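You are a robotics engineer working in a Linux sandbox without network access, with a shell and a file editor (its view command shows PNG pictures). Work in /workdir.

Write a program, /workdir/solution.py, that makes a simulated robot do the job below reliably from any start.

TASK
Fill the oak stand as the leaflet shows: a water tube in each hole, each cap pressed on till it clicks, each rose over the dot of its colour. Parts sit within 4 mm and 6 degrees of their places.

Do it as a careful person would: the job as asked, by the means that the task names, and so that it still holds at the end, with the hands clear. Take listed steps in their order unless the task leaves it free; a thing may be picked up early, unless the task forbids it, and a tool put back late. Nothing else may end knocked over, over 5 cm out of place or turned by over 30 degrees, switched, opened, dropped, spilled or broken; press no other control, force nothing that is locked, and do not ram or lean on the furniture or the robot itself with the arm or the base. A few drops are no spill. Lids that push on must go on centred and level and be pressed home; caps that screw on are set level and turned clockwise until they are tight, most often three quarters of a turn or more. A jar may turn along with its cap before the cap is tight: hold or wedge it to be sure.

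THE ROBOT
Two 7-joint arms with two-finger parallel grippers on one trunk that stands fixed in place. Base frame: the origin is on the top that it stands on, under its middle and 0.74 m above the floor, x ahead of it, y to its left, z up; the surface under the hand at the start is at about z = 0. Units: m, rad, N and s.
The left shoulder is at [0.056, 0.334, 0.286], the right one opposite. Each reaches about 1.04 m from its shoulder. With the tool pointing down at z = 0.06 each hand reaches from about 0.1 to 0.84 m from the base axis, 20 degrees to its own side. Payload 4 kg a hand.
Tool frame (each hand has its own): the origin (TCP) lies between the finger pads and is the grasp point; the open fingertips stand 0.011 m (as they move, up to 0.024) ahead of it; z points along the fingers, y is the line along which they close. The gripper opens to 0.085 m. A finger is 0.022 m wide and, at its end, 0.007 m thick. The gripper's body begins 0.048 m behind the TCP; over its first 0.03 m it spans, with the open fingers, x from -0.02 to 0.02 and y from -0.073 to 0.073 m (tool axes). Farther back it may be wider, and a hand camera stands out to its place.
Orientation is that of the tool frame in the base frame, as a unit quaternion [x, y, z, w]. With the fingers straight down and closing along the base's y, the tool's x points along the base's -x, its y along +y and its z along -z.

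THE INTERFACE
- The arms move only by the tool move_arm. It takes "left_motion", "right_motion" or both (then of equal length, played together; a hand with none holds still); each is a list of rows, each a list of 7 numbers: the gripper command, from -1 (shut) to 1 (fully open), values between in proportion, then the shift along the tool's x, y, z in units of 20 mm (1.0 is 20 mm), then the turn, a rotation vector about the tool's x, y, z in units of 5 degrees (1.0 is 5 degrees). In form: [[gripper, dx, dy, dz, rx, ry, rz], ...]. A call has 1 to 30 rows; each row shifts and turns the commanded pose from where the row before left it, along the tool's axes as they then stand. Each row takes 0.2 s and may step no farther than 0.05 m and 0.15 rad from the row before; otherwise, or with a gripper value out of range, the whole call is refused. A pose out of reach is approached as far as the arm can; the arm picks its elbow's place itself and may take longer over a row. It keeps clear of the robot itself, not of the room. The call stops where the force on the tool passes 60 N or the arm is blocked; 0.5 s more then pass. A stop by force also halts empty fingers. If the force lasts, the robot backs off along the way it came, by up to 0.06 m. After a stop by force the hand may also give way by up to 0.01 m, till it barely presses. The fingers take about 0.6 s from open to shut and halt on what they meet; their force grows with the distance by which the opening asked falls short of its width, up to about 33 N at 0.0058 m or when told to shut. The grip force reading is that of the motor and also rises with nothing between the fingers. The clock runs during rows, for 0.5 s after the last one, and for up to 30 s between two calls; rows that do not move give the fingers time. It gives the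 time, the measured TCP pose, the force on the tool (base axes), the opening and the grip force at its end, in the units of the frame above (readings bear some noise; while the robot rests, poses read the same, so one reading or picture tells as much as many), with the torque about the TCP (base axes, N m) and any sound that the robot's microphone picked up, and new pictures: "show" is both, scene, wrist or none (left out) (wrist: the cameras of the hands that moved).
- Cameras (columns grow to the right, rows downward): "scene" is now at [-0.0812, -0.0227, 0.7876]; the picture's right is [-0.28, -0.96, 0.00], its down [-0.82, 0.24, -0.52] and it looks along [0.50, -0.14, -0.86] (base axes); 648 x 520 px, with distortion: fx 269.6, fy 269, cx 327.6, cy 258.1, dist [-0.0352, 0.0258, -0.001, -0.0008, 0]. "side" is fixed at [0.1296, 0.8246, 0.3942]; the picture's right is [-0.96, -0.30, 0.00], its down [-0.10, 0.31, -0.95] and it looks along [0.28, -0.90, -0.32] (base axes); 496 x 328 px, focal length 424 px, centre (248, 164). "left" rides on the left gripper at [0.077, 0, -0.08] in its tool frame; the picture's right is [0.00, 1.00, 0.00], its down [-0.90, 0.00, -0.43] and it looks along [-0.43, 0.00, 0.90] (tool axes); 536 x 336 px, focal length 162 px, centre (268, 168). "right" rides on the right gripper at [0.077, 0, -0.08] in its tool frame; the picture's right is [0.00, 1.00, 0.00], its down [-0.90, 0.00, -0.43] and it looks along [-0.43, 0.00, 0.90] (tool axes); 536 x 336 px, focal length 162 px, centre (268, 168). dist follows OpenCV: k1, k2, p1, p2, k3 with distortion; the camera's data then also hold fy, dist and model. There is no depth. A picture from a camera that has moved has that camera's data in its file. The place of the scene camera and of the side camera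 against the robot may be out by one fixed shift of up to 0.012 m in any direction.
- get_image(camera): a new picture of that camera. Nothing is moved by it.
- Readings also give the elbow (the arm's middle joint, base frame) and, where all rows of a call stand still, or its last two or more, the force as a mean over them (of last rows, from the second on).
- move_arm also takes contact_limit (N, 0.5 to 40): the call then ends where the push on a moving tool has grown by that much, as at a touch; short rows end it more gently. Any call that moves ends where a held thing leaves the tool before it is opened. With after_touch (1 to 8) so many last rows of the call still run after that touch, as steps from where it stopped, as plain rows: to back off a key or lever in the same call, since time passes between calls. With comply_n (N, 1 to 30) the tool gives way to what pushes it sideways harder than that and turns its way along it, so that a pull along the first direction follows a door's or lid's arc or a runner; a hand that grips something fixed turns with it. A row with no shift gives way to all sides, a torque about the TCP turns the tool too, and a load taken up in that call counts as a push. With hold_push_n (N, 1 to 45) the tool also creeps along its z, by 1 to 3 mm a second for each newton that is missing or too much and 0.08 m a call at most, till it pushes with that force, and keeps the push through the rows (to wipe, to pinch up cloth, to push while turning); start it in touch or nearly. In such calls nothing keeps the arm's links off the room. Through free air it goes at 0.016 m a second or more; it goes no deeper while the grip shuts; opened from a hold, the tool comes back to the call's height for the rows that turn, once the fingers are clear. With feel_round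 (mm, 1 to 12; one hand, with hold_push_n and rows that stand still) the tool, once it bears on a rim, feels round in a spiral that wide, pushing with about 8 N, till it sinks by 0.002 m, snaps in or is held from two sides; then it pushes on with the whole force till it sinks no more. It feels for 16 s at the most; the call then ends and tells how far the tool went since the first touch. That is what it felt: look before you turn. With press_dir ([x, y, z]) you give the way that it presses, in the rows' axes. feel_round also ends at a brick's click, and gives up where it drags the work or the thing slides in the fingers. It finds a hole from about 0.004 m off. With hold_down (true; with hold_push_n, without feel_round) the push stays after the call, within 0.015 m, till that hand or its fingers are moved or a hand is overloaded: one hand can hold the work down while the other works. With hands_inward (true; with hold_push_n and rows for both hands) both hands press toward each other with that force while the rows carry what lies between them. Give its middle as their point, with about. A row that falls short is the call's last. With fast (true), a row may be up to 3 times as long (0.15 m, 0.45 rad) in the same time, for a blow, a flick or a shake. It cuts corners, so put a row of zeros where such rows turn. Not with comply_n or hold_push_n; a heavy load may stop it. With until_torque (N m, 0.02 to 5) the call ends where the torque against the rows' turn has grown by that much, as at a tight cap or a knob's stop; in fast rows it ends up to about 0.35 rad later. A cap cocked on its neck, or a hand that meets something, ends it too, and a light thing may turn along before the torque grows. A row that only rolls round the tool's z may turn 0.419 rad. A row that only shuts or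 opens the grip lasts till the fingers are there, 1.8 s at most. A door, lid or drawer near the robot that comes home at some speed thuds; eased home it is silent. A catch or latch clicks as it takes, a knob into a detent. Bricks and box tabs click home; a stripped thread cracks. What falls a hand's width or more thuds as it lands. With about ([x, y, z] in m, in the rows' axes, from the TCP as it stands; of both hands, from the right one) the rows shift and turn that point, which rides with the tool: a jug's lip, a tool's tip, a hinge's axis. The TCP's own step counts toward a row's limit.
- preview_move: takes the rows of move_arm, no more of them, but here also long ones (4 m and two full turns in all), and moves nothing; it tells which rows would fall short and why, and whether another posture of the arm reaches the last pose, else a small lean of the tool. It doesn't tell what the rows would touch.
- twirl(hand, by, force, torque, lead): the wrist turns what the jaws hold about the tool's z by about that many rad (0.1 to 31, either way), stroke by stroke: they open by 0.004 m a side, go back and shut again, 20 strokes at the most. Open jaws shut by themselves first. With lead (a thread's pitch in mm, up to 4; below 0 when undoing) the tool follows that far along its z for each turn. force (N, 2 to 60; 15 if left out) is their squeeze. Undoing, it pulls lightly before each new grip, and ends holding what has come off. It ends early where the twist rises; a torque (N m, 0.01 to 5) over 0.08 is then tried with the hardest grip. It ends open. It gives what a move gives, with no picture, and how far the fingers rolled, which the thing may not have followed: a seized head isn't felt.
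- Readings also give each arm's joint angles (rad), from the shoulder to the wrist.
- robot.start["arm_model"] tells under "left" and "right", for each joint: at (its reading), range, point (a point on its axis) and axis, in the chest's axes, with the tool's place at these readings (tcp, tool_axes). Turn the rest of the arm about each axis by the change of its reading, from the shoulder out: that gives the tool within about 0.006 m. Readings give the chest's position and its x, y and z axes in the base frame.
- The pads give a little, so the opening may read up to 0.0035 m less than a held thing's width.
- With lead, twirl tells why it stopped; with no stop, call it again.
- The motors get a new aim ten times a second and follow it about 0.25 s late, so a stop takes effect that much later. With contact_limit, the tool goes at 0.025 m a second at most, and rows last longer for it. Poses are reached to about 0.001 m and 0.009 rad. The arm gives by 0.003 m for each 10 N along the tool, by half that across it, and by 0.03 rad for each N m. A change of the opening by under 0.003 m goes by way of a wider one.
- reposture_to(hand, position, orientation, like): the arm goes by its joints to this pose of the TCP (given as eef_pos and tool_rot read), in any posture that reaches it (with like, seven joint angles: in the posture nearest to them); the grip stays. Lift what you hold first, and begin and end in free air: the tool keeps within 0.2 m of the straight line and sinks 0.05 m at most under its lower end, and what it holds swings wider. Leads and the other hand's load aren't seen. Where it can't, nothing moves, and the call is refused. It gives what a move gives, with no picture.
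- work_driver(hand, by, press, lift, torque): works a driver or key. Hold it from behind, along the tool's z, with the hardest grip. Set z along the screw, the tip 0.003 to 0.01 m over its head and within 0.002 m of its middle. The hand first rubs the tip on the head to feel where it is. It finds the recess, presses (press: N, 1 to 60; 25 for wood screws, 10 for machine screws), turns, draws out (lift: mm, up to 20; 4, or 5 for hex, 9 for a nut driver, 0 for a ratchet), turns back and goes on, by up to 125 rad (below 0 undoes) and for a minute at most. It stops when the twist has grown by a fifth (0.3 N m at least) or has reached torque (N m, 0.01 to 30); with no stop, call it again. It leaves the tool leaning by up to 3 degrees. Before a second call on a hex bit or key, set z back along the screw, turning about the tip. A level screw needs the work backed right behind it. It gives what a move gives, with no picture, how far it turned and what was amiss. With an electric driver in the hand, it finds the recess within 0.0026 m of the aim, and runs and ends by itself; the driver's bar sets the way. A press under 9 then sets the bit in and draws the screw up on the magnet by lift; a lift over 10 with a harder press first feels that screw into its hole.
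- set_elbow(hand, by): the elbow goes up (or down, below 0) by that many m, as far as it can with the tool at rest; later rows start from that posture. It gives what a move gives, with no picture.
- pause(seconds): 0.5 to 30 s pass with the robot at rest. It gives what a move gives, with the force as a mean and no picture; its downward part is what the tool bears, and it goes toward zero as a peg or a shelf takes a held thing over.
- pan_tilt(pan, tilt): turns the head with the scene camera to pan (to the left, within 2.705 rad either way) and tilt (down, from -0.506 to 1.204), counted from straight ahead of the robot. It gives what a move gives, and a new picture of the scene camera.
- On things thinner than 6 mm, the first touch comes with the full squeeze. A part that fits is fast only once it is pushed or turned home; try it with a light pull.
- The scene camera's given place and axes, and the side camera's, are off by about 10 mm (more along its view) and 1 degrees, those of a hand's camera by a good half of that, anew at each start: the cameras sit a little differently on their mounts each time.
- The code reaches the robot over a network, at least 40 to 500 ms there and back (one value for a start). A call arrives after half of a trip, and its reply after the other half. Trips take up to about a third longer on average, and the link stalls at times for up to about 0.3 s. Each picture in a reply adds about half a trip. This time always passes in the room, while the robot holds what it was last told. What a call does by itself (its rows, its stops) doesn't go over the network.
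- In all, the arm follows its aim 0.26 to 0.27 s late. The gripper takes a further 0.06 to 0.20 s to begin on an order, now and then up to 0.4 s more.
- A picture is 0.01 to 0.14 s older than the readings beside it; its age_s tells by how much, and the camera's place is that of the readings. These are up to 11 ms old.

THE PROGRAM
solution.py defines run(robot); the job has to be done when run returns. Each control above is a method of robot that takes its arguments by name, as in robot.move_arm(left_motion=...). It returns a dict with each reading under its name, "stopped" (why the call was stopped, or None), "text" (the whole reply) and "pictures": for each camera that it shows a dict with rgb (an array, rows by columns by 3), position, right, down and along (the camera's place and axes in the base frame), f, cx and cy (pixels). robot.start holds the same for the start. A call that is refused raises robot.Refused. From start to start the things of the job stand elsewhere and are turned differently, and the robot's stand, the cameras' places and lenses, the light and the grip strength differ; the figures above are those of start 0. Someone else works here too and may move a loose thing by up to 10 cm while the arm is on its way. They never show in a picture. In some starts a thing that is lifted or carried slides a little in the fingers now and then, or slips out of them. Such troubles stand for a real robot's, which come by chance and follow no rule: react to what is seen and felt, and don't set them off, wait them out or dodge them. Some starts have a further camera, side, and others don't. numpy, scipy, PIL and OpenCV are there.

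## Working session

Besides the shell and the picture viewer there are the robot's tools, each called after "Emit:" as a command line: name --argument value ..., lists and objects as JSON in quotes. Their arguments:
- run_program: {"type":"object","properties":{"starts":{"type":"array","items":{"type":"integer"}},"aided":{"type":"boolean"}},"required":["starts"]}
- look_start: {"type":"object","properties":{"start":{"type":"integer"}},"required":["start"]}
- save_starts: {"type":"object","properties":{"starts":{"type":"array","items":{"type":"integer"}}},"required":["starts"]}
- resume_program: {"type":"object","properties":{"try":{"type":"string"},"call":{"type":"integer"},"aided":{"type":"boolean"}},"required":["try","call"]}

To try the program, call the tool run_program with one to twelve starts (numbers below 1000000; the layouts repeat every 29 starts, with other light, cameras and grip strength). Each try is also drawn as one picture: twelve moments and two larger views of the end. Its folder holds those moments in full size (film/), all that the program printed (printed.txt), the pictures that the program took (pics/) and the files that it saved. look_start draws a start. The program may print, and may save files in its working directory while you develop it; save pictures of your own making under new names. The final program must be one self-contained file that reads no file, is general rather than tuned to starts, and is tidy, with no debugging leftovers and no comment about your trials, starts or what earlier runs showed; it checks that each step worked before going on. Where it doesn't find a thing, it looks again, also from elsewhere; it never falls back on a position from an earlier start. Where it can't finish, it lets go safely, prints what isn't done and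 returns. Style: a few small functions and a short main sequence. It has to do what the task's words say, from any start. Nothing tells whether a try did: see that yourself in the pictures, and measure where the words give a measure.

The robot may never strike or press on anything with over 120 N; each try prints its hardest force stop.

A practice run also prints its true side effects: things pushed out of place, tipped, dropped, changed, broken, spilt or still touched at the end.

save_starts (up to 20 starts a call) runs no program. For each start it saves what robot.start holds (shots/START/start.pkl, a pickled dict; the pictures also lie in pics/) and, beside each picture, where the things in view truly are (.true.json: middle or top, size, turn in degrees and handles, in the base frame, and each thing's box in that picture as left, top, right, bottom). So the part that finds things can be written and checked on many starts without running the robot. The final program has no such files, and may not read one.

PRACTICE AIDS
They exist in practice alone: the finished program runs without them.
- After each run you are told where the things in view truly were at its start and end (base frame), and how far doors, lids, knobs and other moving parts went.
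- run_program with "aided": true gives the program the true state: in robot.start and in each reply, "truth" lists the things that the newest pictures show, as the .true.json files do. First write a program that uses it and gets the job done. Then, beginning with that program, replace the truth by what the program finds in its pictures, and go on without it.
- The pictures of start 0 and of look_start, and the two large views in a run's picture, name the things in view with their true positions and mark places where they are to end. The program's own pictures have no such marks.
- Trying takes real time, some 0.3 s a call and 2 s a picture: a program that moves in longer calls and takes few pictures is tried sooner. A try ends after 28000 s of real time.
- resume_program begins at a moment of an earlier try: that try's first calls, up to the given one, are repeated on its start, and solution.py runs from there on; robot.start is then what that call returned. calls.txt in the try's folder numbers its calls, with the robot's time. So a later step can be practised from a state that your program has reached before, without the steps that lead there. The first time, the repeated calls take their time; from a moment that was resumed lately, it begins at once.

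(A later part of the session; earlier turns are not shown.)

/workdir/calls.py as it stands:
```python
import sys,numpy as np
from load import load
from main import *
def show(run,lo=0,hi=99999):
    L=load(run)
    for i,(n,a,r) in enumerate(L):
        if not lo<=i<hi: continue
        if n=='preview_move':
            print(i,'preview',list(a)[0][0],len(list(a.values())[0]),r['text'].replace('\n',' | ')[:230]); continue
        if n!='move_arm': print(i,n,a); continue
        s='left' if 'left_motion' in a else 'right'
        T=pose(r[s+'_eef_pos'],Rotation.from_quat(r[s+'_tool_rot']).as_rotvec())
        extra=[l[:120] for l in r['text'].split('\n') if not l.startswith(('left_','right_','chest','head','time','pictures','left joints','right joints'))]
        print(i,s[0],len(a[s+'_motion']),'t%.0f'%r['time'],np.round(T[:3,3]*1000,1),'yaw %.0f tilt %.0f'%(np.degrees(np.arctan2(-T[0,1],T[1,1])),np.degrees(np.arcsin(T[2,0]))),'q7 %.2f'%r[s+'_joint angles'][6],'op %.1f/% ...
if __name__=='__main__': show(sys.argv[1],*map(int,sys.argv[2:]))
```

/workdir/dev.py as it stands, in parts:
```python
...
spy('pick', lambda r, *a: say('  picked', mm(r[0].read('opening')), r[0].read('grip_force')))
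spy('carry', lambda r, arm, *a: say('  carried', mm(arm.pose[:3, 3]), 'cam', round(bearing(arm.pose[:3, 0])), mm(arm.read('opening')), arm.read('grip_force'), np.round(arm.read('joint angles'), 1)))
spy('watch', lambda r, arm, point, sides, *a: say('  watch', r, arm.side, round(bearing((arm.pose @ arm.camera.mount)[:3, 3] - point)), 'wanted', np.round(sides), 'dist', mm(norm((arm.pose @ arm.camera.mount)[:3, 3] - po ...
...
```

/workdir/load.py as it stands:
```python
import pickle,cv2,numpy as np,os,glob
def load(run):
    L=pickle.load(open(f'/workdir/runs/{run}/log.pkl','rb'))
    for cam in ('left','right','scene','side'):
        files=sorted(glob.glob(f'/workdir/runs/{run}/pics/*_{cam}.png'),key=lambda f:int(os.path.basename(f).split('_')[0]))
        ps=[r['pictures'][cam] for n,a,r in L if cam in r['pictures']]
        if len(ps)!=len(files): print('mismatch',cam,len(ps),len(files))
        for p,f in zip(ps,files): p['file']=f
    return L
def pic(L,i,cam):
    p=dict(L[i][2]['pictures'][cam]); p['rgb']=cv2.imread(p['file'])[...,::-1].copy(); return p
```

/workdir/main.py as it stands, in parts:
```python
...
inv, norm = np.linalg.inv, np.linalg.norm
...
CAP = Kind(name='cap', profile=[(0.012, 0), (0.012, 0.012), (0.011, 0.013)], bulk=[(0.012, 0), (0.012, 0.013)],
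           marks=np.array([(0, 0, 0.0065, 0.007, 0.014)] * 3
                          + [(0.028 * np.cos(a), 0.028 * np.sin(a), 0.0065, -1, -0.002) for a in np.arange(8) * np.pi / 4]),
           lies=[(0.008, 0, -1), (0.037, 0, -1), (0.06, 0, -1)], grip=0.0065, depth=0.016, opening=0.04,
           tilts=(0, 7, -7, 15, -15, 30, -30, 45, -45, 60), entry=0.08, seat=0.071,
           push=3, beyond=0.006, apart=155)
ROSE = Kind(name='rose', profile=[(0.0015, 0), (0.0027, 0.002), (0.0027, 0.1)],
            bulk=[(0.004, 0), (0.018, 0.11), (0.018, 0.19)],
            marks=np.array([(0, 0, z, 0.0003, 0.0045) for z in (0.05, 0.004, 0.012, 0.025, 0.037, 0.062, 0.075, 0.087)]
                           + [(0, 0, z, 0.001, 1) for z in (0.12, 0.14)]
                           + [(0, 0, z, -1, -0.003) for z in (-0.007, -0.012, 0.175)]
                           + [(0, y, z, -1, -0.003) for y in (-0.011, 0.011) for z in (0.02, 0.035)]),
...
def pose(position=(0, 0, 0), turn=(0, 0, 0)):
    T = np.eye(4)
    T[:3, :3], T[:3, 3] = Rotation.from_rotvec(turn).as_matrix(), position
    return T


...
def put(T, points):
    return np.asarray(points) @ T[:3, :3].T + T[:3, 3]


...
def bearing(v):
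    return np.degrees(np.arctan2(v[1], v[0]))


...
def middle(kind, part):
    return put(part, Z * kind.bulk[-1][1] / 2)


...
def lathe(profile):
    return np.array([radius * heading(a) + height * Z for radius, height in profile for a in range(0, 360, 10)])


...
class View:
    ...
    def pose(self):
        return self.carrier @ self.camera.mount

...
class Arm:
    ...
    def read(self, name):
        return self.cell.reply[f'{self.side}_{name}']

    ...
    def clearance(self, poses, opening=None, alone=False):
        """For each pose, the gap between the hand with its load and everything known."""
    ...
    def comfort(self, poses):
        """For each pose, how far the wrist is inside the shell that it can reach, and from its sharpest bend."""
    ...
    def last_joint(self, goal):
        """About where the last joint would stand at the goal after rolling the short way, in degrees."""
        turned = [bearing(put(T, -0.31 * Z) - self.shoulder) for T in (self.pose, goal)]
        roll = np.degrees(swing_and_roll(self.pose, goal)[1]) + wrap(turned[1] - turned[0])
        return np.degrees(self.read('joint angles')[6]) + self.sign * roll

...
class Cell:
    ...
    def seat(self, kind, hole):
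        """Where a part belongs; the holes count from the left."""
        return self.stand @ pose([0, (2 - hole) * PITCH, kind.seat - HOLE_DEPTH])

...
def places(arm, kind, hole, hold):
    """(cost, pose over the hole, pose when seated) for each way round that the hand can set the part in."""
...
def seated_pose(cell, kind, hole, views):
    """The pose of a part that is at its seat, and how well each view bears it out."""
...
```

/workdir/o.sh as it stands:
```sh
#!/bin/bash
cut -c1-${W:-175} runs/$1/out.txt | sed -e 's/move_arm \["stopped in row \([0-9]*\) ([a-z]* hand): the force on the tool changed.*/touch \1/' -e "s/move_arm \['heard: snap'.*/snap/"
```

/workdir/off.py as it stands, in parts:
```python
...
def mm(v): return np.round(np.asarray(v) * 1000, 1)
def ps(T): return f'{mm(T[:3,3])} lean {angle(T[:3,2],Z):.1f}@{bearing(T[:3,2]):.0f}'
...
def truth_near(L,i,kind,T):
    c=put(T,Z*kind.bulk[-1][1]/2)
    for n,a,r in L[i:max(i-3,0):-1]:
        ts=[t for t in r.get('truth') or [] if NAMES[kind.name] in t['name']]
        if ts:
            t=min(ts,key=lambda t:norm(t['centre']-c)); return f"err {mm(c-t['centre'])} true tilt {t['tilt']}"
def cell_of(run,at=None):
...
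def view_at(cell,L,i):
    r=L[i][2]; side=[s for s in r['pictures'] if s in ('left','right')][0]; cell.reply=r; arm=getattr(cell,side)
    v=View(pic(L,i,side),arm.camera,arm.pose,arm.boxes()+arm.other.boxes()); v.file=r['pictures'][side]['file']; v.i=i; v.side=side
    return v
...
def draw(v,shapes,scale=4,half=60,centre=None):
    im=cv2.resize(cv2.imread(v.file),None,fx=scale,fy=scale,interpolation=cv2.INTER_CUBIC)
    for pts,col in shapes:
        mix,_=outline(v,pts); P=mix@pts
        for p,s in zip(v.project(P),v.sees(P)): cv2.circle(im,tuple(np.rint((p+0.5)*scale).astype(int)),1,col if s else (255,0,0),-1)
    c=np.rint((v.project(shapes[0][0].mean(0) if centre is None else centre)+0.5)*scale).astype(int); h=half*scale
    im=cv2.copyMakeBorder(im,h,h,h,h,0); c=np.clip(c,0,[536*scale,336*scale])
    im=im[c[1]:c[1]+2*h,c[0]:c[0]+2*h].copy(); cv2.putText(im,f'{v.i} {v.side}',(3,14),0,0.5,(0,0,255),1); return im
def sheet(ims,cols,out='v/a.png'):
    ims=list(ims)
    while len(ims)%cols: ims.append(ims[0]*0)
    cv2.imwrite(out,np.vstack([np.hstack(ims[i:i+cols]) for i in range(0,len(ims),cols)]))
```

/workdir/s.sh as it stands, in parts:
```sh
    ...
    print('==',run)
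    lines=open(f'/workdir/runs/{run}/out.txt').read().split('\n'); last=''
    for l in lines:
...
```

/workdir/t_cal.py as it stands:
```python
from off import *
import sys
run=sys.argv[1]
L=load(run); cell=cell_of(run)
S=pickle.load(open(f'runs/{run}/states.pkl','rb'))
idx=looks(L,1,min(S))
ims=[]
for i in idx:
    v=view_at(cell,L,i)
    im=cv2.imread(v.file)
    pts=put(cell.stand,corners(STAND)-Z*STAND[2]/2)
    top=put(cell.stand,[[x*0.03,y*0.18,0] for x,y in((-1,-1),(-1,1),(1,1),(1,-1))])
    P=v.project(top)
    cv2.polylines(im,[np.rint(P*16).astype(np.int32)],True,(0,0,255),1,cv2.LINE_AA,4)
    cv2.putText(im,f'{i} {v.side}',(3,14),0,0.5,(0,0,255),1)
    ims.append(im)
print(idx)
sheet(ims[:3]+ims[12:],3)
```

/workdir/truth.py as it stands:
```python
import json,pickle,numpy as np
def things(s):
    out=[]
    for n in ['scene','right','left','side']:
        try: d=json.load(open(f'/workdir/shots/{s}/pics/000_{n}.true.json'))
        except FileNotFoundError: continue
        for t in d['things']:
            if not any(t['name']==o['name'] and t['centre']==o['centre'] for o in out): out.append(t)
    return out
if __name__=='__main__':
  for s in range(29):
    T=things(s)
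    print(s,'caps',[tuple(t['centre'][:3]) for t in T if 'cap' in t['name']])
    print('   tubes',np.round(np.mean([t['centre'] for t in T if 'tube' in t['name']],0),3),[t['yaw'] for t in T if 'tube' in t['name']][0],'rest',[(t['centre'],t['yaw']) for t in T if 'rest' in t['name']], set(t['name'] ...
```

```bash
cd /workdir && python3 calls.py 036_start8 470 545 | cut -c1-200 | grep -v preview; grep -n -i "crack\|heard" runs/036_start8/out.txt | tail -8 | cut -c1-200; python3 calls.py 036_start26 357 372 | cut -c1-330; python3 t_cal.py 036_start16
```

```text
471 r 24 t814 [ 364.4 -204.6  128.8] yaw -8 tilt 4 q7 -3.04 op 85.0/0.1 F [0.4, -0.4, -0.4]  
472 r 1 t815 [ 364.4 -204.6  128.9] yaw -8 tilt 4 q7 -3.04 op 85.0/0.0 F [0.9, -0.6, -0.2] ['523_right'] 
473 r 5 t817 [ 430.  -243.9   68.1] yaw -6 tilt 4 q7 -2.72 op 52.3/0.0 F [0.3, 0.1, 0.4]  
474 r 1 t818 [ 429.9 -243.1   68.3] yaw -6 tilt 3 q7 -2.72 op 52.3/0.1 F [-0.2, 0.2, 0.5] ['525_right'] 
475 r 1 t819 [ 430.2 -242.6   63.4] yaw -5 tilt 4 q7 -2.70 op 52.3/0.0 F [0.4, 0.4, 0.2]  
476 r 7 t821 [ 429.8 -242.5   32.1] yaw -5 tilt 4 q7 -2.66 op 52.3/0.2 F [0.7, 0.0, 1.9]  
477 r 2 t822 [ 429.3 -242.1   32. ] yaw -5 tilt 4 q7 -2.66 op 52.3/0.1 F [-0.3, 0.2, 0.3]  
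478 r 2 t824 [ 429.6 -242.2   33. ] yaw -5 tilt 4 q7 -2.66 op 39.3/10.0 F [-0.7, 1.3, 3.6]  
479 r 6 t826 [ 429.9 -242.9   91.8] yaw -5 tilt 4 q7 -2.74 op 39.3/10.5 F [-0.1, -0.2, -0.8]  
481 r 25 t832 [ 123.4 -156.3  308.1] yaw 145 tilt -90 q7 -0.01 op 39.3/9.7 F [0.0, 0.1, 0.1]  
483 l 20 t837 [286.3 -82.3 196.9] yaw -45 tilt 0 q7 -2.83 op 85.5/0.0 F [-0.7, 0.2, 0.1]  
484 r 1 t837 [ 123.5 -156.3  308.1] yaw 145 tilt -90 q7 -0.01 op 39.3/9.9 F [0.0, -0.2, -0.4] ['535_right'] 
485 l 1 t838 [286.3 -82.1 196.9] yaw -45 tilt -0 q7 -2.83 op 85.5/0.1 F [0.1, -0.7, 0.2] ['/536_left'] 
486 r 1 t840 [ 126.1 -158.   310.4] yaw 145 tilt -82 q7 -0.10 op 39.3/10.3 F [-0.4, 0.9, -1.0]  
487 r 1 t840 [ 125.8 -158.   310.6] yaw 145 tilt -82 q7 -0.10 op 39.3/9.5 F [-1.3, 1.0, -0.2] ['538_right'] 
488 l 1 t841 [286.3 -82.2 196.9] yaw -45 tilt -0 q7 -2.83 op 85.5/0.1 F [-0.7, -0.9, 0.2] ['/539_left'] 
489 r 4 t843 [ 125.4 -160.2  272. ] yaw 145 tilt -82 q7 -0.01 op 39.3/9.8 F [0.0, 0.8, 0.2]  
490 r 1 t844 [ 125.3 -158.3  271.9] yaw 145 tilt -82 q7 -0.01 op 39.3/10.1 F [-0.1, 0.1, 0.3]  
491 r 18 t848 [ 126.9 -158.9  186.3] yaw 145 tilt -82 q7 0.15 op 39.3/9.9 F [-0.9, -0.1, -0.1]  
492 r 1 t849 [ 126.8 -158.9  186.4] yaw 145 tilt -82 q7 0.15 op 39.3/10.3 F [0.8, 1.0, -0.1] ['543_right'] 
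493 l 1 t850 [286.3 -82.2 196.9] yaw -45 tilt -0 q7 -2.83 op 85.5/0.1 F [0.2, -0.6, -0.1] ['/544_left'] 
494 r 1 t851 [ 125.7 -157.6  186.7] yaw 145 tilt -82 q7 0.15 op 39.3/10.1 F [0.1, 0.1, 0.2]  
495 r 1 t852 [ 124.8 -158.8  186.4] yaw 145 tilt -82 q7 0.15 op 39.3/9.6 F [0.0, -1.0, 0.1]  
496 r 2 t854 [ 124.8 -158.9  186.2] yaw 145 tilt -82 q7 0.15 op 60.2/0.0 F [0.5, -0.7, 0.0]  
497 r 1 t854 [ 124.9 -158.8  186.2] yaw 145 tilt -82 q7 0.15 op 60.2/0.1 F [0.7, -0.4, 0.3] ['548_right'] 
498 l 1 t855 [286.3 -82.2 196.9] yaw -45 tilt -0 q7 -2.83 op 85.5/0.0 F [-0.8, 0.8, 0.0] ['/549_left'] 
499 r 7 t858 [ 111.9 -177.1  177.8] yaw 145 tilt -71 q7 0.46 op 61.0/0.7 F [0.4, 1.4, 0.3]  
500 r 2 t859 [ 112.5 -176.6  178.6] yaw 145 tilt -72 q7 0.46 op 54.1/2.7 F [2.3, 5.2, 2.2]  ['heard: pop']
501 r 2 t860 [ 112.6 -174.9  180.1] yaw 145 tilt -71 q7 0.46 op 37.3/5.5 F [4.0, 7.7, 5.6]  
502 r 1 t861 [ 112.6 -175.9  180. ] yaw 145 tilt -72 q7 0.46 op 36.8/5.0 F [4.4, 8.8, 3.1]  
503 r 7 t863 [ 124.4 -156.6  187. ] yaw 145 tilt -82 q7 0.15 op 36.0/1.3 F [-0.1, 0.0, -0.2]  
504 r 1 t864 [ 126.6 -155.9  185.7] yaw 145 tilt -82 q7 0.15 op 36.0/1.5 F [-0.2, -0.3, -0.7]  
505 r 1 t865 [ 125.4 -154.6  186. ] yaw 145 tilt -82 q7 0.15 op 36.0/1.2 F [-0.4, 0.6, 1.0]  
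506 r 2 t866 [ 125.5 -154.7  186. ] yaw 145 tilt -82 q7 0.15 op 60.8/0.1 F [0.9, -0.1, 0.4]  
507 r 1 t867 [ 125.5 -154.7  186. ] yaw 145 tilt -82 q7 0.15 op 60.8/0.1 F [-0.8, 0.5, -1.0] ['559_right'] 
508 l 1 t868 [286.3 -82.2 196.9] yaw -45 tilt -0 q7 -2.83 op 85.5/0.1 F [0.1, 0.8, 0.4] ['/560_left'] 
509 r 3 t870 [ 125.3 -154.6  235.5] yaw 145 tilt -82 q7 0.06 op 60.8/0.0 F [-0.1, 0.6, -0.9]  
510 r 1 t870 [ 125.3 -154.5  235.4] yaw 145 tilt -82 q7 0.06 op 60.8/0.0 F [0.2, 0.3, -0.4] ['562_right'] 
511 l 1 t871 [286.3 -82.2 196.9] yaw -45 tilt -0 q7 -2.83 op 85.5/0.1 F [-0.1, 1.1, 0.3] ['/563_left'] 
513 l 20 t877 [350.9 469.5 348.4] yaw -180 tilt -0 q7 0.45 op 85.5/0.0 F [-0.3, -0.7, -0.6]  
515 r 24 t883 [ 353.6 -273.3  133.1] yaw -4 tilt 4 q7 -2.67 op 85.1/0.0 F [0.0, 0.3, -0.7]  
516 r 1 t884 [ 353.5 -273.2  133.2] yaw -4 tilt 4 q7 -2.67 op 85.1/0.1 F [0.0, -0.5, -0.4] ['568_right'] 
517 r 6 t886 [ 424.3 -309.2   67.1] yaw -4 tilt 3 q7 -2.44 op 52.2/0.1 F [-1.3, 0.0, -0.3]  
518 r 1 t887 [ 424.3 -309.1   67. ] yaw -3 tilt 3 q7 -2.43 op 52.2/0.1 F [0.2, 0.0, -0.5] ['570_right'] 
519 r 1 t888 [ 423.4 -308.4   63.9] yaw -3 tilt 3 q7 -2.42 op 52.2/0.0 F [-0.1, -0.3, 0.4]  
520 r 7 t890 [ 422.7 -307.5   35. ] yaw -3 tilt 3 q7 -2.36 op 52.2/0.0 F [-0.6, -0.2, 0.2]  ['stopped in row 7 (right hand): the force on the tool changed by as much as was asked; the commanded pose n
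521 r 1 t891 [ 422.5 -308.6   37.1] yaw -3 tilt 3 q7 -2.37 op 52.2/0.0 F [0.1, 0.2, 0.0]  
522 r 2 t892 [ 422.5 -308.7   37. ] yaw -3 tilt 3 q7 -2.37 op 52.2/0.1 F [0.2, 0.5, -0.4]  
523 r 2 t894 [ 422.4 -308.9   37.1] yaw -3 tilt 3 q7 -2.35 op 34.7/8.3 F [0.6, -0.4, 0.3]  
524 r 5 t895 [ 422.1 -308.7   96.9] yaw -3 tilt 3 q7 -2.48 op 34.7/7.8 F [-0.2, -0.5, -0.3]  
526 r 25 t901 [ 128.9 -228.2  308.9] yaw 150 tilt -90 q7 -0.02 op 34.7/7.9 F [-0.1, 0.2, -0.5]  
528 l 30 t908 [ 287.3 -155.5  199.3] yaw -45 tilt -0 q7 2.88 op 85.5/0.1 F [-0.5, -0.7, 0.2]  
529 l 1 t909 [ 287.5 -155.   199.5] yaw -45 tilt -0 q7 2.88 op 85.5/0.0 F [0.0, -0.6, -0.2]  
530 r 1 t910 [ 129.  -228.2  308.9] yaw 150 tilt -90 q7 -0.02 op 34.7/8.1 F [0.7, -0.1, 0.7] ['583_right'] 
531 l 1 t911 [ 287.5 -155.   199.5] yaw -45 tilt -0 q7 2.88 op 85.5/0.0 F [0.1, 0.2, 0.5] ['/584_left'] 
532 r 4 t912 [ 126.2 -232.7  269.1] yaw 150 tilt -89 q7 0.05 op 34.7/8.2 F [-0.4, 0.5, 0.6]  
533 r 1 t913 [ 126.2 -231.5  270.2] yaw 150 tilt -89 q7 0.05 op 34.7/8.6 F [-0.4, -0.6, -1.1]  
534 r 18 t918 [ 124.5 -231.9  183.5] yaw 150 tilt -89 q7 0.13 op 34.7/8.0 F [0.2, 0.1, 0.2]  
535 r 1 t918 [ 124.5 -231.9  183.6] yaw 150 tilt -89 q7 0.13 op 34.7/8.4 F [0.0, -0.3, 0.0] ['588_right'] 
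536 l 1 t919 [ 287.5 -155.   199.5] yaw -45 tilt -0 q7 2.88 op 85.5/0.0 F [-0.1, 0.3, -0.2] ['/589_left'] 
537 r 1 t920 [ 125.6 -232.1  183.5] yaw 150 tilt -88 q7 0.14 op 34.7/8.2 F [0.3, 0.4, 0.2]  
538 r 1 t921 [ 124.6 -230.6  183.5] yaw 150 tilt -88 q7 0.14 op 34.7/8.7 F [0.3, 0.2, -0.6]  
539 r 1 t922 [ 126.  -231.7  183.6] yaw 150 tilt -88 q7 0.13 op 34.7/8.5 F [-0.3, -0.3, -0.2]  
540 r 2 t924 [ 126.  -231.7  183.5] yaw 150 tilt -88 q7 0.13 op 61.1/0.1 F [-0.3, -0.2, -0.5]  
541 r 1 t924 [ 126.  -231.7  183.5] yaw 150 tilt -88 q7 0.13 op 61.1/0.1 F [0.2, 0.1, 0.3] ['594_right'] 
542 l 1 t925 [ 287.5 -155.   199.5] yaw -45 tilt -0 q7 2.88 op 85.5/0.1 F [-0.1, -0.1, 0.2] ['/595_left'] 
543 r 3 t927 [ 125.  -231.8  235.8] yaw 150 tilt -88 q7 0.09 op 61.1/0.0 F [-0.5, 0.5, 0.2]  
544 r 1 t928 [ 125.1 -231.7  235.5] yaw 150 tilt -88 q7 0.09 op 61.1/0.0 F [0.1, 0.1, 0.2] ['597_right'] 
86:249     . move_arm ['heard: snap', "stopped in row 5 (right hand): the force on the tool changed by as much as was asked; the commanded pose now lies on the row's line, as far along as the tool got
101:274     . move_arm ['heard: snap', "stopped in row 5 (right hand): the force on the tool changed by as much as was asked; the commanded pose now lies on the row's line, as far along as the tool go
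116:302     . move_arm ['heard: snap', "stopped in row 5 (right hand): the force on the tool changed by as much as was asked; the commanded pose now lies on the row's line, as far along as the tool go
131:331     . move_arm ['heard: snap', "stopped in row 5 (left hand): the force on the tool changed by as much as was asked; the commanded pose now lies on the row's line, as far along as the tool got
147:365     . move_arm ['the left tool went since the first touch: [0.0005, -0.0002, -0.0011]', 'heard: snap', 'stopped in row 2 (left hand): it sank and bears again, or is held from two sides; the co
214:500     . move_arm ['heard: pop']
357 l 9 t651 [138.4  33.1 132.2] yaw -45 tilt 15 q7 2.42 op 85.0/0.1 F [-0.8, -0.1, -0.5]  
358 l 1 t652 [138.4  32.9 132.1] yaw -45 tilt 15 q7 2.42 op 85.0/0.0 F [-0.2, 0.8, 0.0] ['/404_left'] 
359 l 4 t654 [115.   10.5  62.9] yaw -45 tilt 15 q7 2.30 op 40.5/0.0 F [-0.5, 0.0, 0.1]  
360 l 1 t655 [115.2  10.5  63.6] yaw -45 tilt 15 q7 2.30 op 40.5/0.1 F [-0.4, 0.6, -0.5] ['/406_left'] 
361 l 1 t656 [116.5  10.1  58.3] yaw -45 tilt 15 q7 2.30 op 40.5/0.0 F [0.5, -1.0, 0.2]  
362 l 6 t658 [117.2   9.1  28.7] yaw -45 tilt 15 q7 2.26 op 40.5/0.0 F [0.2, -0.3, 2.4]  
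363 l 2 t660 [116.6   9.4  28.8] yaw -45 tilt 15 q7 2.26 op 22.3/39.1 F [0.2, -0.5, 3.6]  
364 l 5 t662 [116.   10.7  90.1] yaw -45 tilt 15 q7 2.33 op 22.3/39.6 F [0.0, 0.2, -0.6]  
365 preview l 19 left hand would fall short: row 16, 17, 18, 19 (row 16: the arm would meet the other arm; short by 0.006 m and 0.035 rad; no clear posture reaches the last pose from here; it does with the tool turned by [-0.227, 0.14, 0.0] rad ab
366 preview l 21 left hand would fall short: row 19, 20, 21 (row 19: the arm would meet the other arm; short by 0.008 m and 0.0 rad; no clear posture reaches the last pose from here; it does with the tool turned by [-0.227, 0.14, 0.0] rad about th
367 preview l 24 left hand would fall short: row 22, 23, 24 (row 22: the arm would meet the other arm; short by 0.004 m and 0.0 rad; no clear posture reaches the last pose from here; it does with the tool turned by [-0.227, 0.14, 0.0] rad about th
368 preview l 16 left hand would fall short: row 12, 13 (row 12: the arm would meet the other arm; short by 0.019 m and 0.087 rad; no clear posture reaches the last pose from here; it does with the tool turned by [-0.192, 0.192, 0.0] rad about the
369 preview l 17 left hand would fall short: row 13, 14 (row 13: the arm would meet the other arm; short by 0.022 m and 0.105 rad; no clear posture reaches the last pose from here; it does with the tool turned by [-0.192, 0.192, 0.0] rad about the
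370 preview l 19 left hand would fall short: row 17, 18, 19 (row 17: the arm would meet the other arm; short by 0.003 m and 0.0 rad; no clear posture reaches the last pose from here; it does with the tool turned by [-0.192, 0.192, 0.0] rad about t
371 preview l 3 every row is in reach
[8, 11, 14, 19, 22, 25, 28, 31, 34, 37, 40, 43, 48, 51, 54, 57, 60, 63]
```

View /workdir/v/a.png

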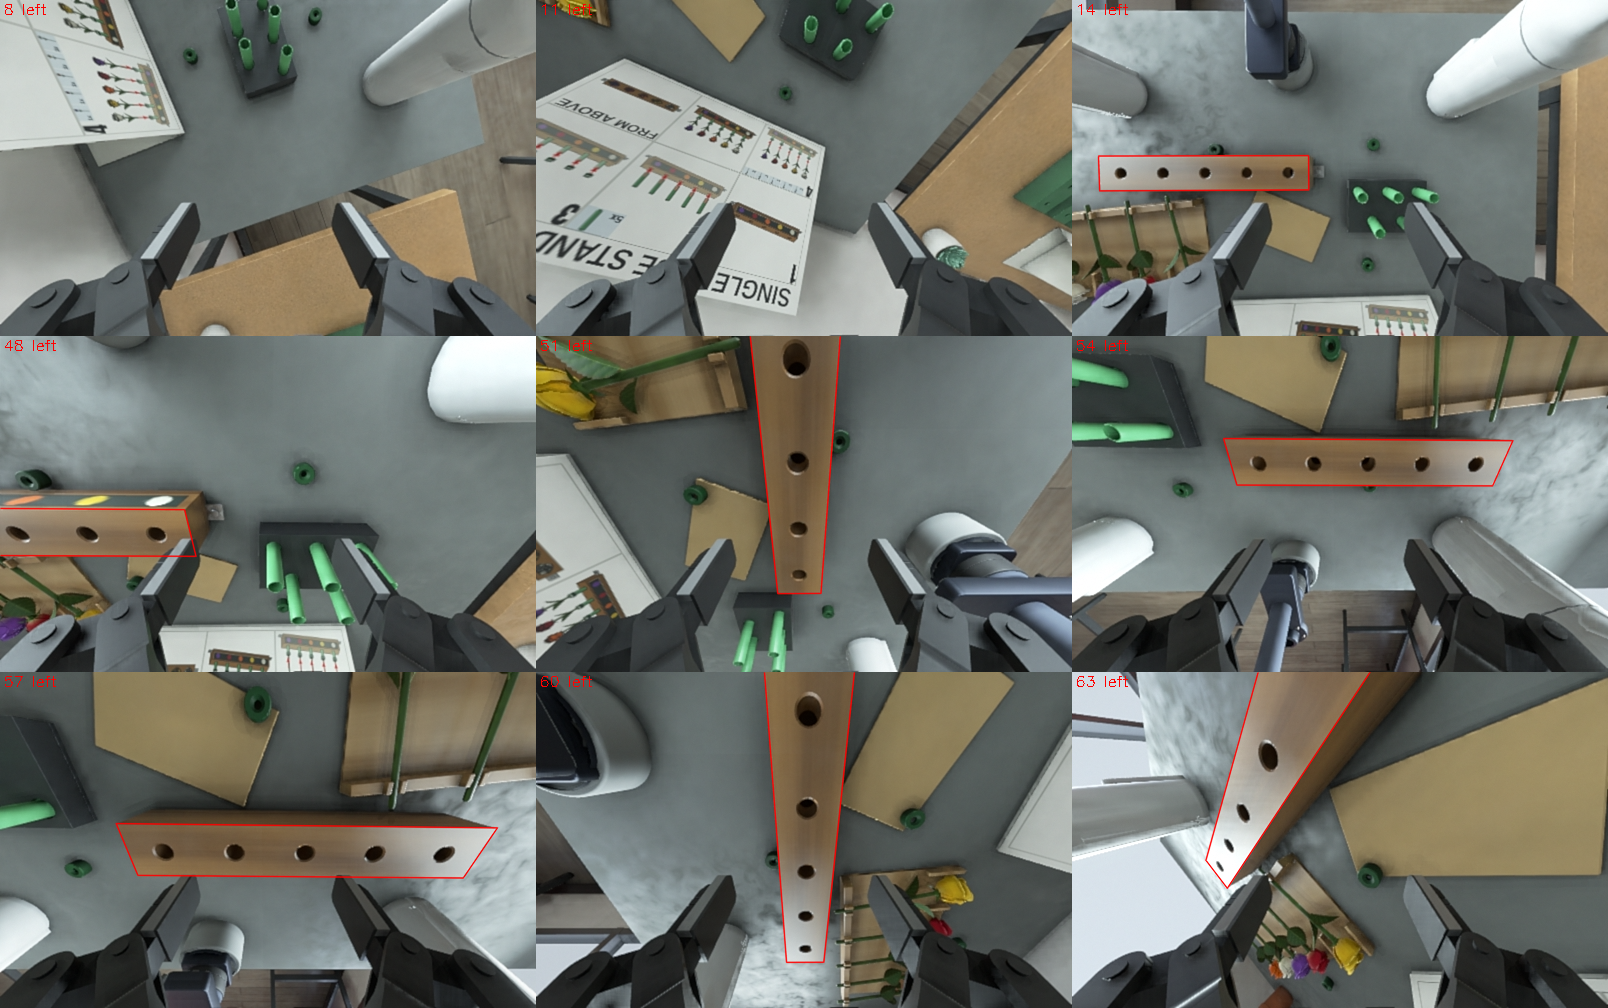

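```bash
cd /workdir && W=200 ./o.sh 036_start8 | sed -n '/PICK rose 3/,/PICK rose 4/p'; grep -h "seated rose" runs/036_*/out.txt | cut -c1-110; cat > t_seat.py <<'E'
from off import *
import sys
run=sys.argv[1]; hole=int(sys.argv[2]); L=load(run); cell=cell_of(run,int(sys.argv[3]))
ims=[]
for i in map(int,sys.argv[3:]):
    vs=[view_at(cell,L,i),view_at(cell,L,i+1)]
    T,sh=seated_pose(cell,ROSE,hole,vs); print(ps(T),sh)
    for v in vs: ims.append(draw(v,[(put(T,lathe([(0.0027,0.08),(0.0027,0.15)])),(0,0,255))],4,65))
sheet(ims,2)
E
python3 t_seat.py 036_start8 3 492 497
```

```text
471 PICK rose 3 right (355, -90) [ 265.6 -225.6   32.1] lean 93.5@-8 t=814
472   measure rose [ 262.  -226.9   32.3] lean 93.5@-6 moved [-0.  -0.2 -3.4] turned 1.9 [1.] err [-0.7 -0.9 -0.5] true tilt 94
474   measure rose [ 262.1 -226.8   32.3] lean 93.5@-6 moved [-0.   0.5  0.1] turned 0.3 [0.99 0.95] err [-0.5 -0.3 -0.5] true tilt 94
478   closed 35.3 39.3 10.0
479   picked 39.3 10.5
481   carried [ 123.4 -156.3  308.1] cam 36 39.3 9.7 [ 0.1  0.7  0.2  2.3 -0.6  1.8 -0. ]
483   watch True left 45 wanted [-125.   55.] dist 229.1 tilt 30 [ 0.6  0.5 -0.2  1.7 -0.5  1.  -2.8]
485   measure rose [  94.3 -136.9  141.4] lean 7.6@-35 moved [ 1.7  1.  -0.3] turned 7.7 [0.72 1.  ] err [-1.4 -0.2 -0.4] true tilt 8
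488   measure rose [ 115.4 -151.3  140.7] lean 0.1@10 moved [-0.6 -0.7 -0.1] turned 0.2 [0.84 1.  ] err [-0.4  0.7 -0.3] true tilt 0
491   push True foot [  1.5  -0.4 -79.6] F [-0.9, -0.1, -0.1]
493   seated rose [0. 0. 0.] [0.52] err [-2.   1.2 -3. ] true tilt 0
493   seated rose [ 0.8 -0.9 -0. ] [0.91] err [-1.2  0.3 -3. ] true tilt 0
493   is_seated True err [-2.   1.2 -3. ] true tilt 0
498   seated rose [-0.4 -2.1 -3.1] [0.53 0.92] err [-0.4  0.1 -4.1] true tilt 2
500     . move_arm ['heard: pop']
501   closed 35.3 37.3 5.5
508   seated rose [ 0.7  1.3 -0. ] [0.77 0.87] err [-0.3  0.5 -1. ] true tilt 2
511   seated rose [0. 0. 0.] [0.31] err [-1.  -0.8 -1. ] true tilt 2
511   seated rose [-0.3  0.3 -0. ] [0.82] err [-1.3 -0.6 -1. ] true tilt 2
511   is_seated True err [-1.  -0.8 -1. ] true tilt 2
511 STATE [3, 3, 3, 3, 2] t=871 cpu 55
515 PICK rose 4 right (0, -90) [ 257.7 -299.    32.1] lean 93.5@-4 t=883
385   seated rose [ 6.3 -6.1 -0.2] [0.73] err [ 5.4 -5.1 -3.2] true tilt 0
391   seated rose [-1.1 -0.3 -0. ] [0.82 0.5 ] err [-0.  -0.2 -2. ] true tilt 1
394   seated rose [0. 0. 0.] [0.] err [ 1.1  0.1 -2. ] true tilt 1
394   seated rose [-0.9  0.7 -0. ] [0.93] err [ 0.2  0.8 -2. ] true tilt 1
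420   seated rose [ 1.7 -4.3 -0.1] [0.95] err [ 2.8 -4.3 -2.1] true tilt 1
425   seated rose [ 0.9 -2.  -0. ] [0.93 0.52] err [-0.1 -2.  -1. ] true tilt 1
428   seated rose [0. 0. 0.] [0.] err [-0.9  0.1 -1. ] true tilt 1
428   seated rose [ 0.6 -0.9 -0. ] [0.84] err [-0.4 -0.8 -1. ] true tilt 1
454   seated rose [-0.1 -1.5 -0. ] [0.82] err [-0.1 -3.5 -4. ] true tilt 1
458   seated rose [ 0.2 -2.8 -0.1] [0.79 0.52] err [ 0.3 -1.7 -1.1] true tilt 2
461   seated rose [0. 0. 0.] [0.] err [ 0.   1.1 -1. ] true tilt 2
461   seated rose [ 0.6 -0.9 -0. ] [0.96] err [ 0.7  0.1 -1. ] true tilt 2
487   seated rose [-1.8  0.6 -3.4] [0.58] err [-1.8  1.7 -5.4] true tilt 0
487   seated rose [-0.  -0.5 -0. ] [0.88] err [ 0.   0.6 -2. ] true tilt 0
491   seated rose [ 0.5 -0.8 -2.4] [0.46 0.82] err [-0.5  0.3 -3.4] true tilt 1
494   seated rose [ 0.3  1.9 -0. ] [0.57] err [-0.7  3.  -1. ] true tilt 1
494   seated rose [ 0.4 -0.9 -0. ] [0.85] err [-0.6  0.2 -1. ] true tilt 1
519   seated rose [-1.2 -0.  -0. ] [0.57] err [-4.2  2.  -4. ] true tilt 1
519   seated rose [ 0.  -0.7 -0. ] [0.83] err [-3.   1.4 -4. ] true tilt 1
526   seated rose [-1.1 -0.2 -0.2] [0.84 0.78] err [-4.1  1.9 -2.2] true tilt 2
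529   seated rose [0. 0. 0.] [0.] err [-3.   2.1 -2. ] true tilt 2
529   seated rose [ 0.3 -0.5 -0.3] [0.71] err [-2.7  1.5 -2.3] true tilt 2
381   seated rose [ 16.3 -13.4  -3.2] [0.62] err [ 15.4 -12.4  -7.2] true tilt 0
381   seated rose [ 0.8 -0.7 -0. ] [0.96] err [-0.   0.3 -4. ] true tilt 0
388   seated rose [ 1.3 -2.4 -0. ] [0.66 0.46] err [ 1.4 -2.4 -2. ] true tilt 1
391   seated rose [0. 0. 0.] [0.] err [ 0.1 -0.  -2. ] true tilt 1
391   seated rose [-0.2 -0.1 -0. ] [0.88] err [-0.  -0.1 -2. ] true tilt 1
414   seated rose [ 0.3  0.2 -0. ] [0.75] err [-0.5 -1.8 -2. ] true tilt 0
418   seated rose [ 2.  -1.4 -0. ] [0.79 0.54] err [-0.9 -1.4 -1. ] true tilt 2
421   seated rose [0. 0. 0.] [0.] err [-2.9 -0.  -1. ] true tilt 2
421   seated rose [ 0.5 -1.5 -0. ] [0.85] err [-2.3 -1.5 -1. ] true tilt 2
447   seated rose [-1.7  0.3 -0. ] [0.84] err [-2.6 -0.7 -3. ] true tilt 1
451   seated rose [-0.2 -1.4 -0. ] [0.94 0.95] err [-2.1 -1.4 -1. ] true tilt 2
454   seated rose [0. 0. 0.] [0.] err [-1.9 -0.  -1. ] true tilt 2
454   seated rose [ 0.5 -0.7 -0. ] [0.91] err [-1.4 -0.7 -1. ] true tilt 2
479   seated rose [ 0.5  1.1 -0. ] [0.84] err [-1.4  1.1 -4. ] true tilt 0
483   seated rose [ 2.1  0.2 -0. ] [0.78 0.54] err [-0.7  0.2 -1. ] true tilt 2
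486   seated rose [-0. -0.  0.] [0.] err [-2.9 -0.  -1. ] true tilt 2
486   seated rose [ 2.6  0.2 -0. ] [0.75] err [-0.3  0.1 -1. ] true tilt 2
512   seated rose [-0.3 -0.8 -0. ] [0.74] err [-3.2 -3.8 -3. ] true tilt 1
516   seated rose [-0. -1. -0.] [0.62 0.9 ] err [-2.9 -2.  -2. ] true tilt 2
519   seated rose [0. 0. 0.] [0.] err [-2.9 -1.  -2. ] true tilt 2
519   seated rose [ 0.1 -0.1 -0. ] [0.95] err [-2.8 -1.1 -2. ] true tilt 2
396   seated rose [ 0.5 -0.1 -0. ] [0.85] err [-0.3  0.1 -5. ] true tilt 0
401   seated rose [ 0.3  1.2 -0. ] [0.74 0.88] err [-0.6  0.4 -2. ] true tilt 1
404   seated rose [0. 0. 0.] [0.] err [-0.9 -0.8 -2. ] true tilt 1
404   seated rose [-0.2  0.8 -0. ] [0.88] err [-1.1 -0.  -2. ] true tilt 1
428   seated rose [ 0.2 -3.  -0. ] [0.8] err [-0.7 -2.8 -2. ] true tilt 0
432   seated rose [ 1.6 -1.9 -0. ] [0.81 0.45] err [-1.3 -1.8 -1. ] true tilt 1
435   seated rose [-0.8 -1.  -0. ] [0.75] err [-3.7 -0.8 -1. ] true tilt 1
460   seated rose [-0.8  0.5 -0. ] [0.87] err [-1.7 -0.4 -4. ] true tilt 1
464   seated rose [ 0.4 -0.7 -0.1] [0.8  0.96] err [-1.6 -1.5 -1.1] true tilt 1
467   seated rose [-0.3 -0.3 -0. ] [0.06] err [-2.2 -1.1 -1. ] true tilt 1
467   seated rose [ 0.4 -0.7 -0. ] [0.92] err [-1.6 -1.5 -1. ] true tilt 1
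493   seated rose [0. 0. 0.] [0.52] err [-2.   1.2 -3. ] true tilt 0
493   seated rose [ 0.8 -0.9 -0. ] [0.91] err [-1.2  0.3 -3. ] true tilt 0
498   seated rose [-0.4 -2.1 -3.1] [0.53 0.92] err [-0.4  0.1 -4.1] true tilt 2
508   seated rose [ 0.7  1.3 -0. ] [0.77 0.87] err [-0.3  0.5 -1. ] true tilt 2
511   seated rose [0. 0. 0.] [0.31] err [-1.  -0.8 -1. ] true tilt 2
511   seated rose [-0.3  0.3 -0. ] [0.82] err [-1.3 -0.6 -1. ] true tilt 2
536   seated rose [-0.2 -0.6 -0.2] [0.72] err [-3.2 -2.4 -2.2] true tilt 1
542   seated rose [-0.6 -1.4 -0.2] [0.77 0.91] err [-3.6 -2.3 -2.2] true tilt 2
545   seated rose [ 0.2  0.3 -0. ] [0.27] err [-2.8 -0.5 -2. ] true tilt 2
545   seated rose [ 0.3 -0.5 -0. ] [0.95] err [-2.7 -1.4 -2. ] true tilt 2
[ 114.6 -152.2   14. ] lean 1.0@3 [0.8  0.95]
[ 130.2 -132.1   14.8] lean 16.4@-126 [0.53 0.92]
```

View /workdir/v/a.png

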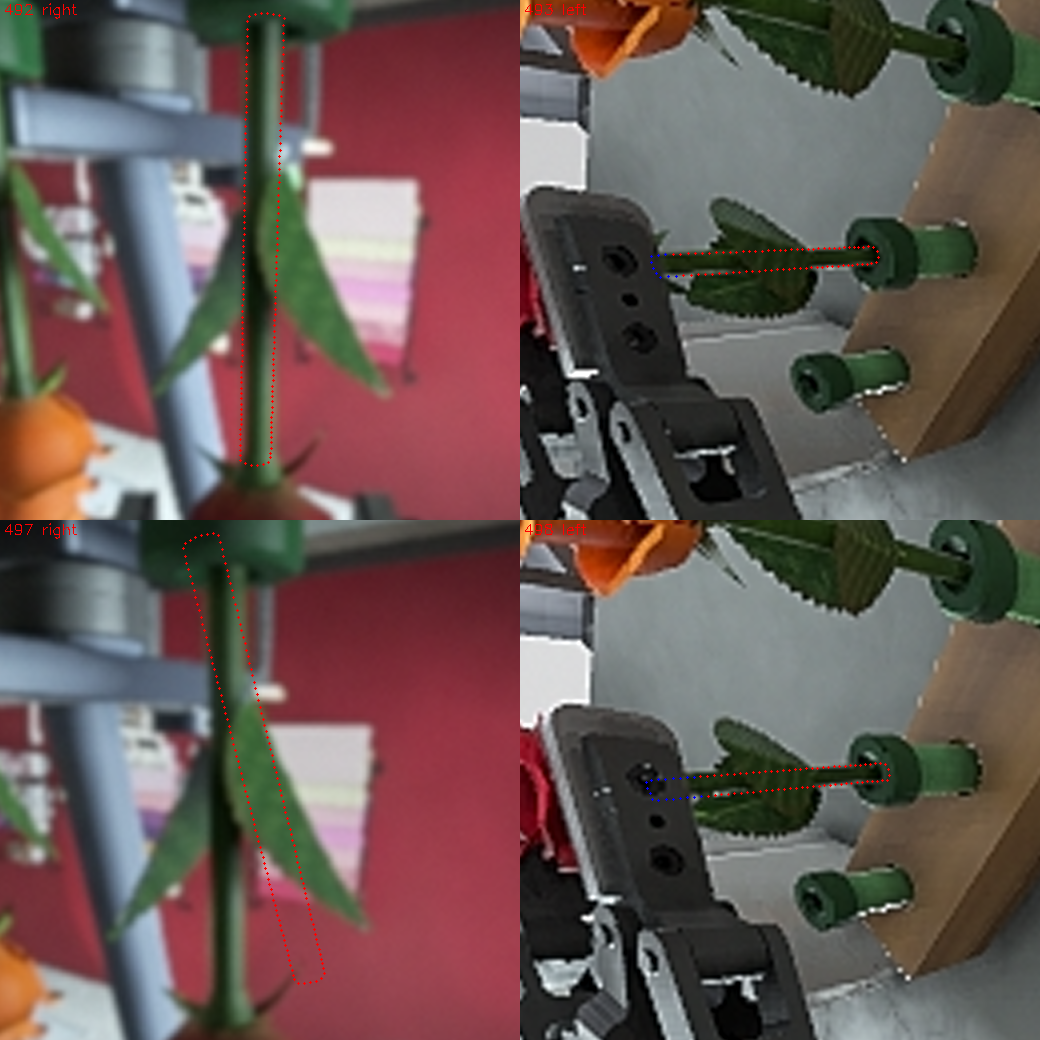

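```bash
cd /workdir && cat > t1.py <<'E'
from off import *
run='036_start26'; L=load(run); cell=cell_of(run,357); cell.reply=L[364][2]; cell.attempt=0
arm=cell.left; arm.opening=0
hold=inv(arm.pose)@pose([0.113,0.013,0.062]); arm.load=[(CAP,hold)]
print(cell.right.read('elbow'),cell.right.read('joint angles'),cell.right.shoulder, cell.right.pose[:3,3])
for c,over,T in places(arm,CAP,4,hold):
    print('%.2f'%c,round(bearing(T[:3,0])),mm(put(over,-0.31*Z)),mm(arm.comfort([over,T])),mm(arm.clearance([over,T])), round(arm.last_joint(over)))
# cap measure with rose in
for run in ('036_start8','036_start16','036_start21'):
    L=load(run); lines=open(f'runs/{run}/out.txt').read().split('\n'); hole=0
    for l in lines:
        if 'PICK rose' in l: hole=int(l.split()[3])
        if 'seated rose' in l and len(l.split('[')[2].split(']')[0].split())==2:
            i=int(l.split()[0]); cell=cell_of(run,i); vs=[view_at(cell,L,i-1),view_at(cell,L,i)]
            T,sh=seated_pose(cell,CAP,hole,vs); print(run,i,mm(middle(CAP,T)-middle(CAP,cell.seat(CAP,hole))),sh,truth_near(L,i,CAP,T))
E
python3 t1.py
```

```text
[0.0645, -0.3412, 0.7037] [-0.761, 0.035, -0.318, 1.686, 0.012, 1.419, 0.445] [ 0.07 -0.33  0.29] [ 0.35 -0.47  0.35]
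1.65 -120 [ 207.9 -250.4  464.2] [ 90.6 103.7] [ 11.  -14.5] 28
2.40 -135 [ 225.5 -264.   464.2] [73.7 86.4] [  1.1 -14.5] 45
036_start8 401 [-0.8  0.7  0. ] [0.92 0.93] err [-0.6 -0.1 -0.5] true tilt 0
036_start8 432 [-0.1 -0.6 -0.2] [0.9  0.92] err [-1.  -0.5 -0.7] true tilt 0
036_start8 464 [0.3 0.3 0.1] [0.87 0.89] err [ 0.3 -0.5 -0.4] true tilt 0
036_start8 498 [-0.2 -0.9  0.2] [0.91 0.88] err [-0.2  0.3 -0.3] true tilt 0
036_start8 508 [-0.3 -0.2  1.6] [0.93 0.96] err [-0.3  0.   0.1] true tilt 0
036_start8 542 [ 0.6 -0.5 -0.2] [0.92 0.87] err [-0.4 -0.3 -0.7] true tilt 0
036_start16 391 [-0.5  0.   0.2] [0.88 0.91] err [-0.4  0.1 -0.3] true tilt 0
036_start16 425 [-0.2 -0.6  0.7] [0.91 0.93] err [-0.1 -0.5  0.2] true tilt 0
036_start16 458 [ 0.1 -1.   0.6] [0.85 0.89] err [0.2 0.  0.1] true tilt 0
036_start16 491 [ 0.5 -0.   0.3] [0.9  0.89] err [-0.5  0.1 -0.2] true tilt 0
036_start16 526 [0.7 0.3 0.4] [0.78 0.94] err [-0.3  0.4 -0.1] true tilt 0
036_start21 388 [-0.4 -0.6  0. ] [0.89 0.93] err [-0.3  0.4 -0.5] true tilt 0
036_start21 418 [ 0.6 -0.4 -0.1] [0.87 0.9 ] err [-0.2 -0.4 -0.6] true tilt 0
036_start21 451 [ 0.7 -0.8  0.1] [0.88 0.92] err [-0.2 -0.8 -0.4] true tilt 0
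036_start21 483 [ 0.9  0.3 -0.2] [0.91 0.85] err [-1.   0.3 -0.7] true tilt 0
036_start21 516 [ 0.4  0.1 -0.2] [0.81 0.87] err [ 0.5  0.1 -0.7] true tilt 0
```

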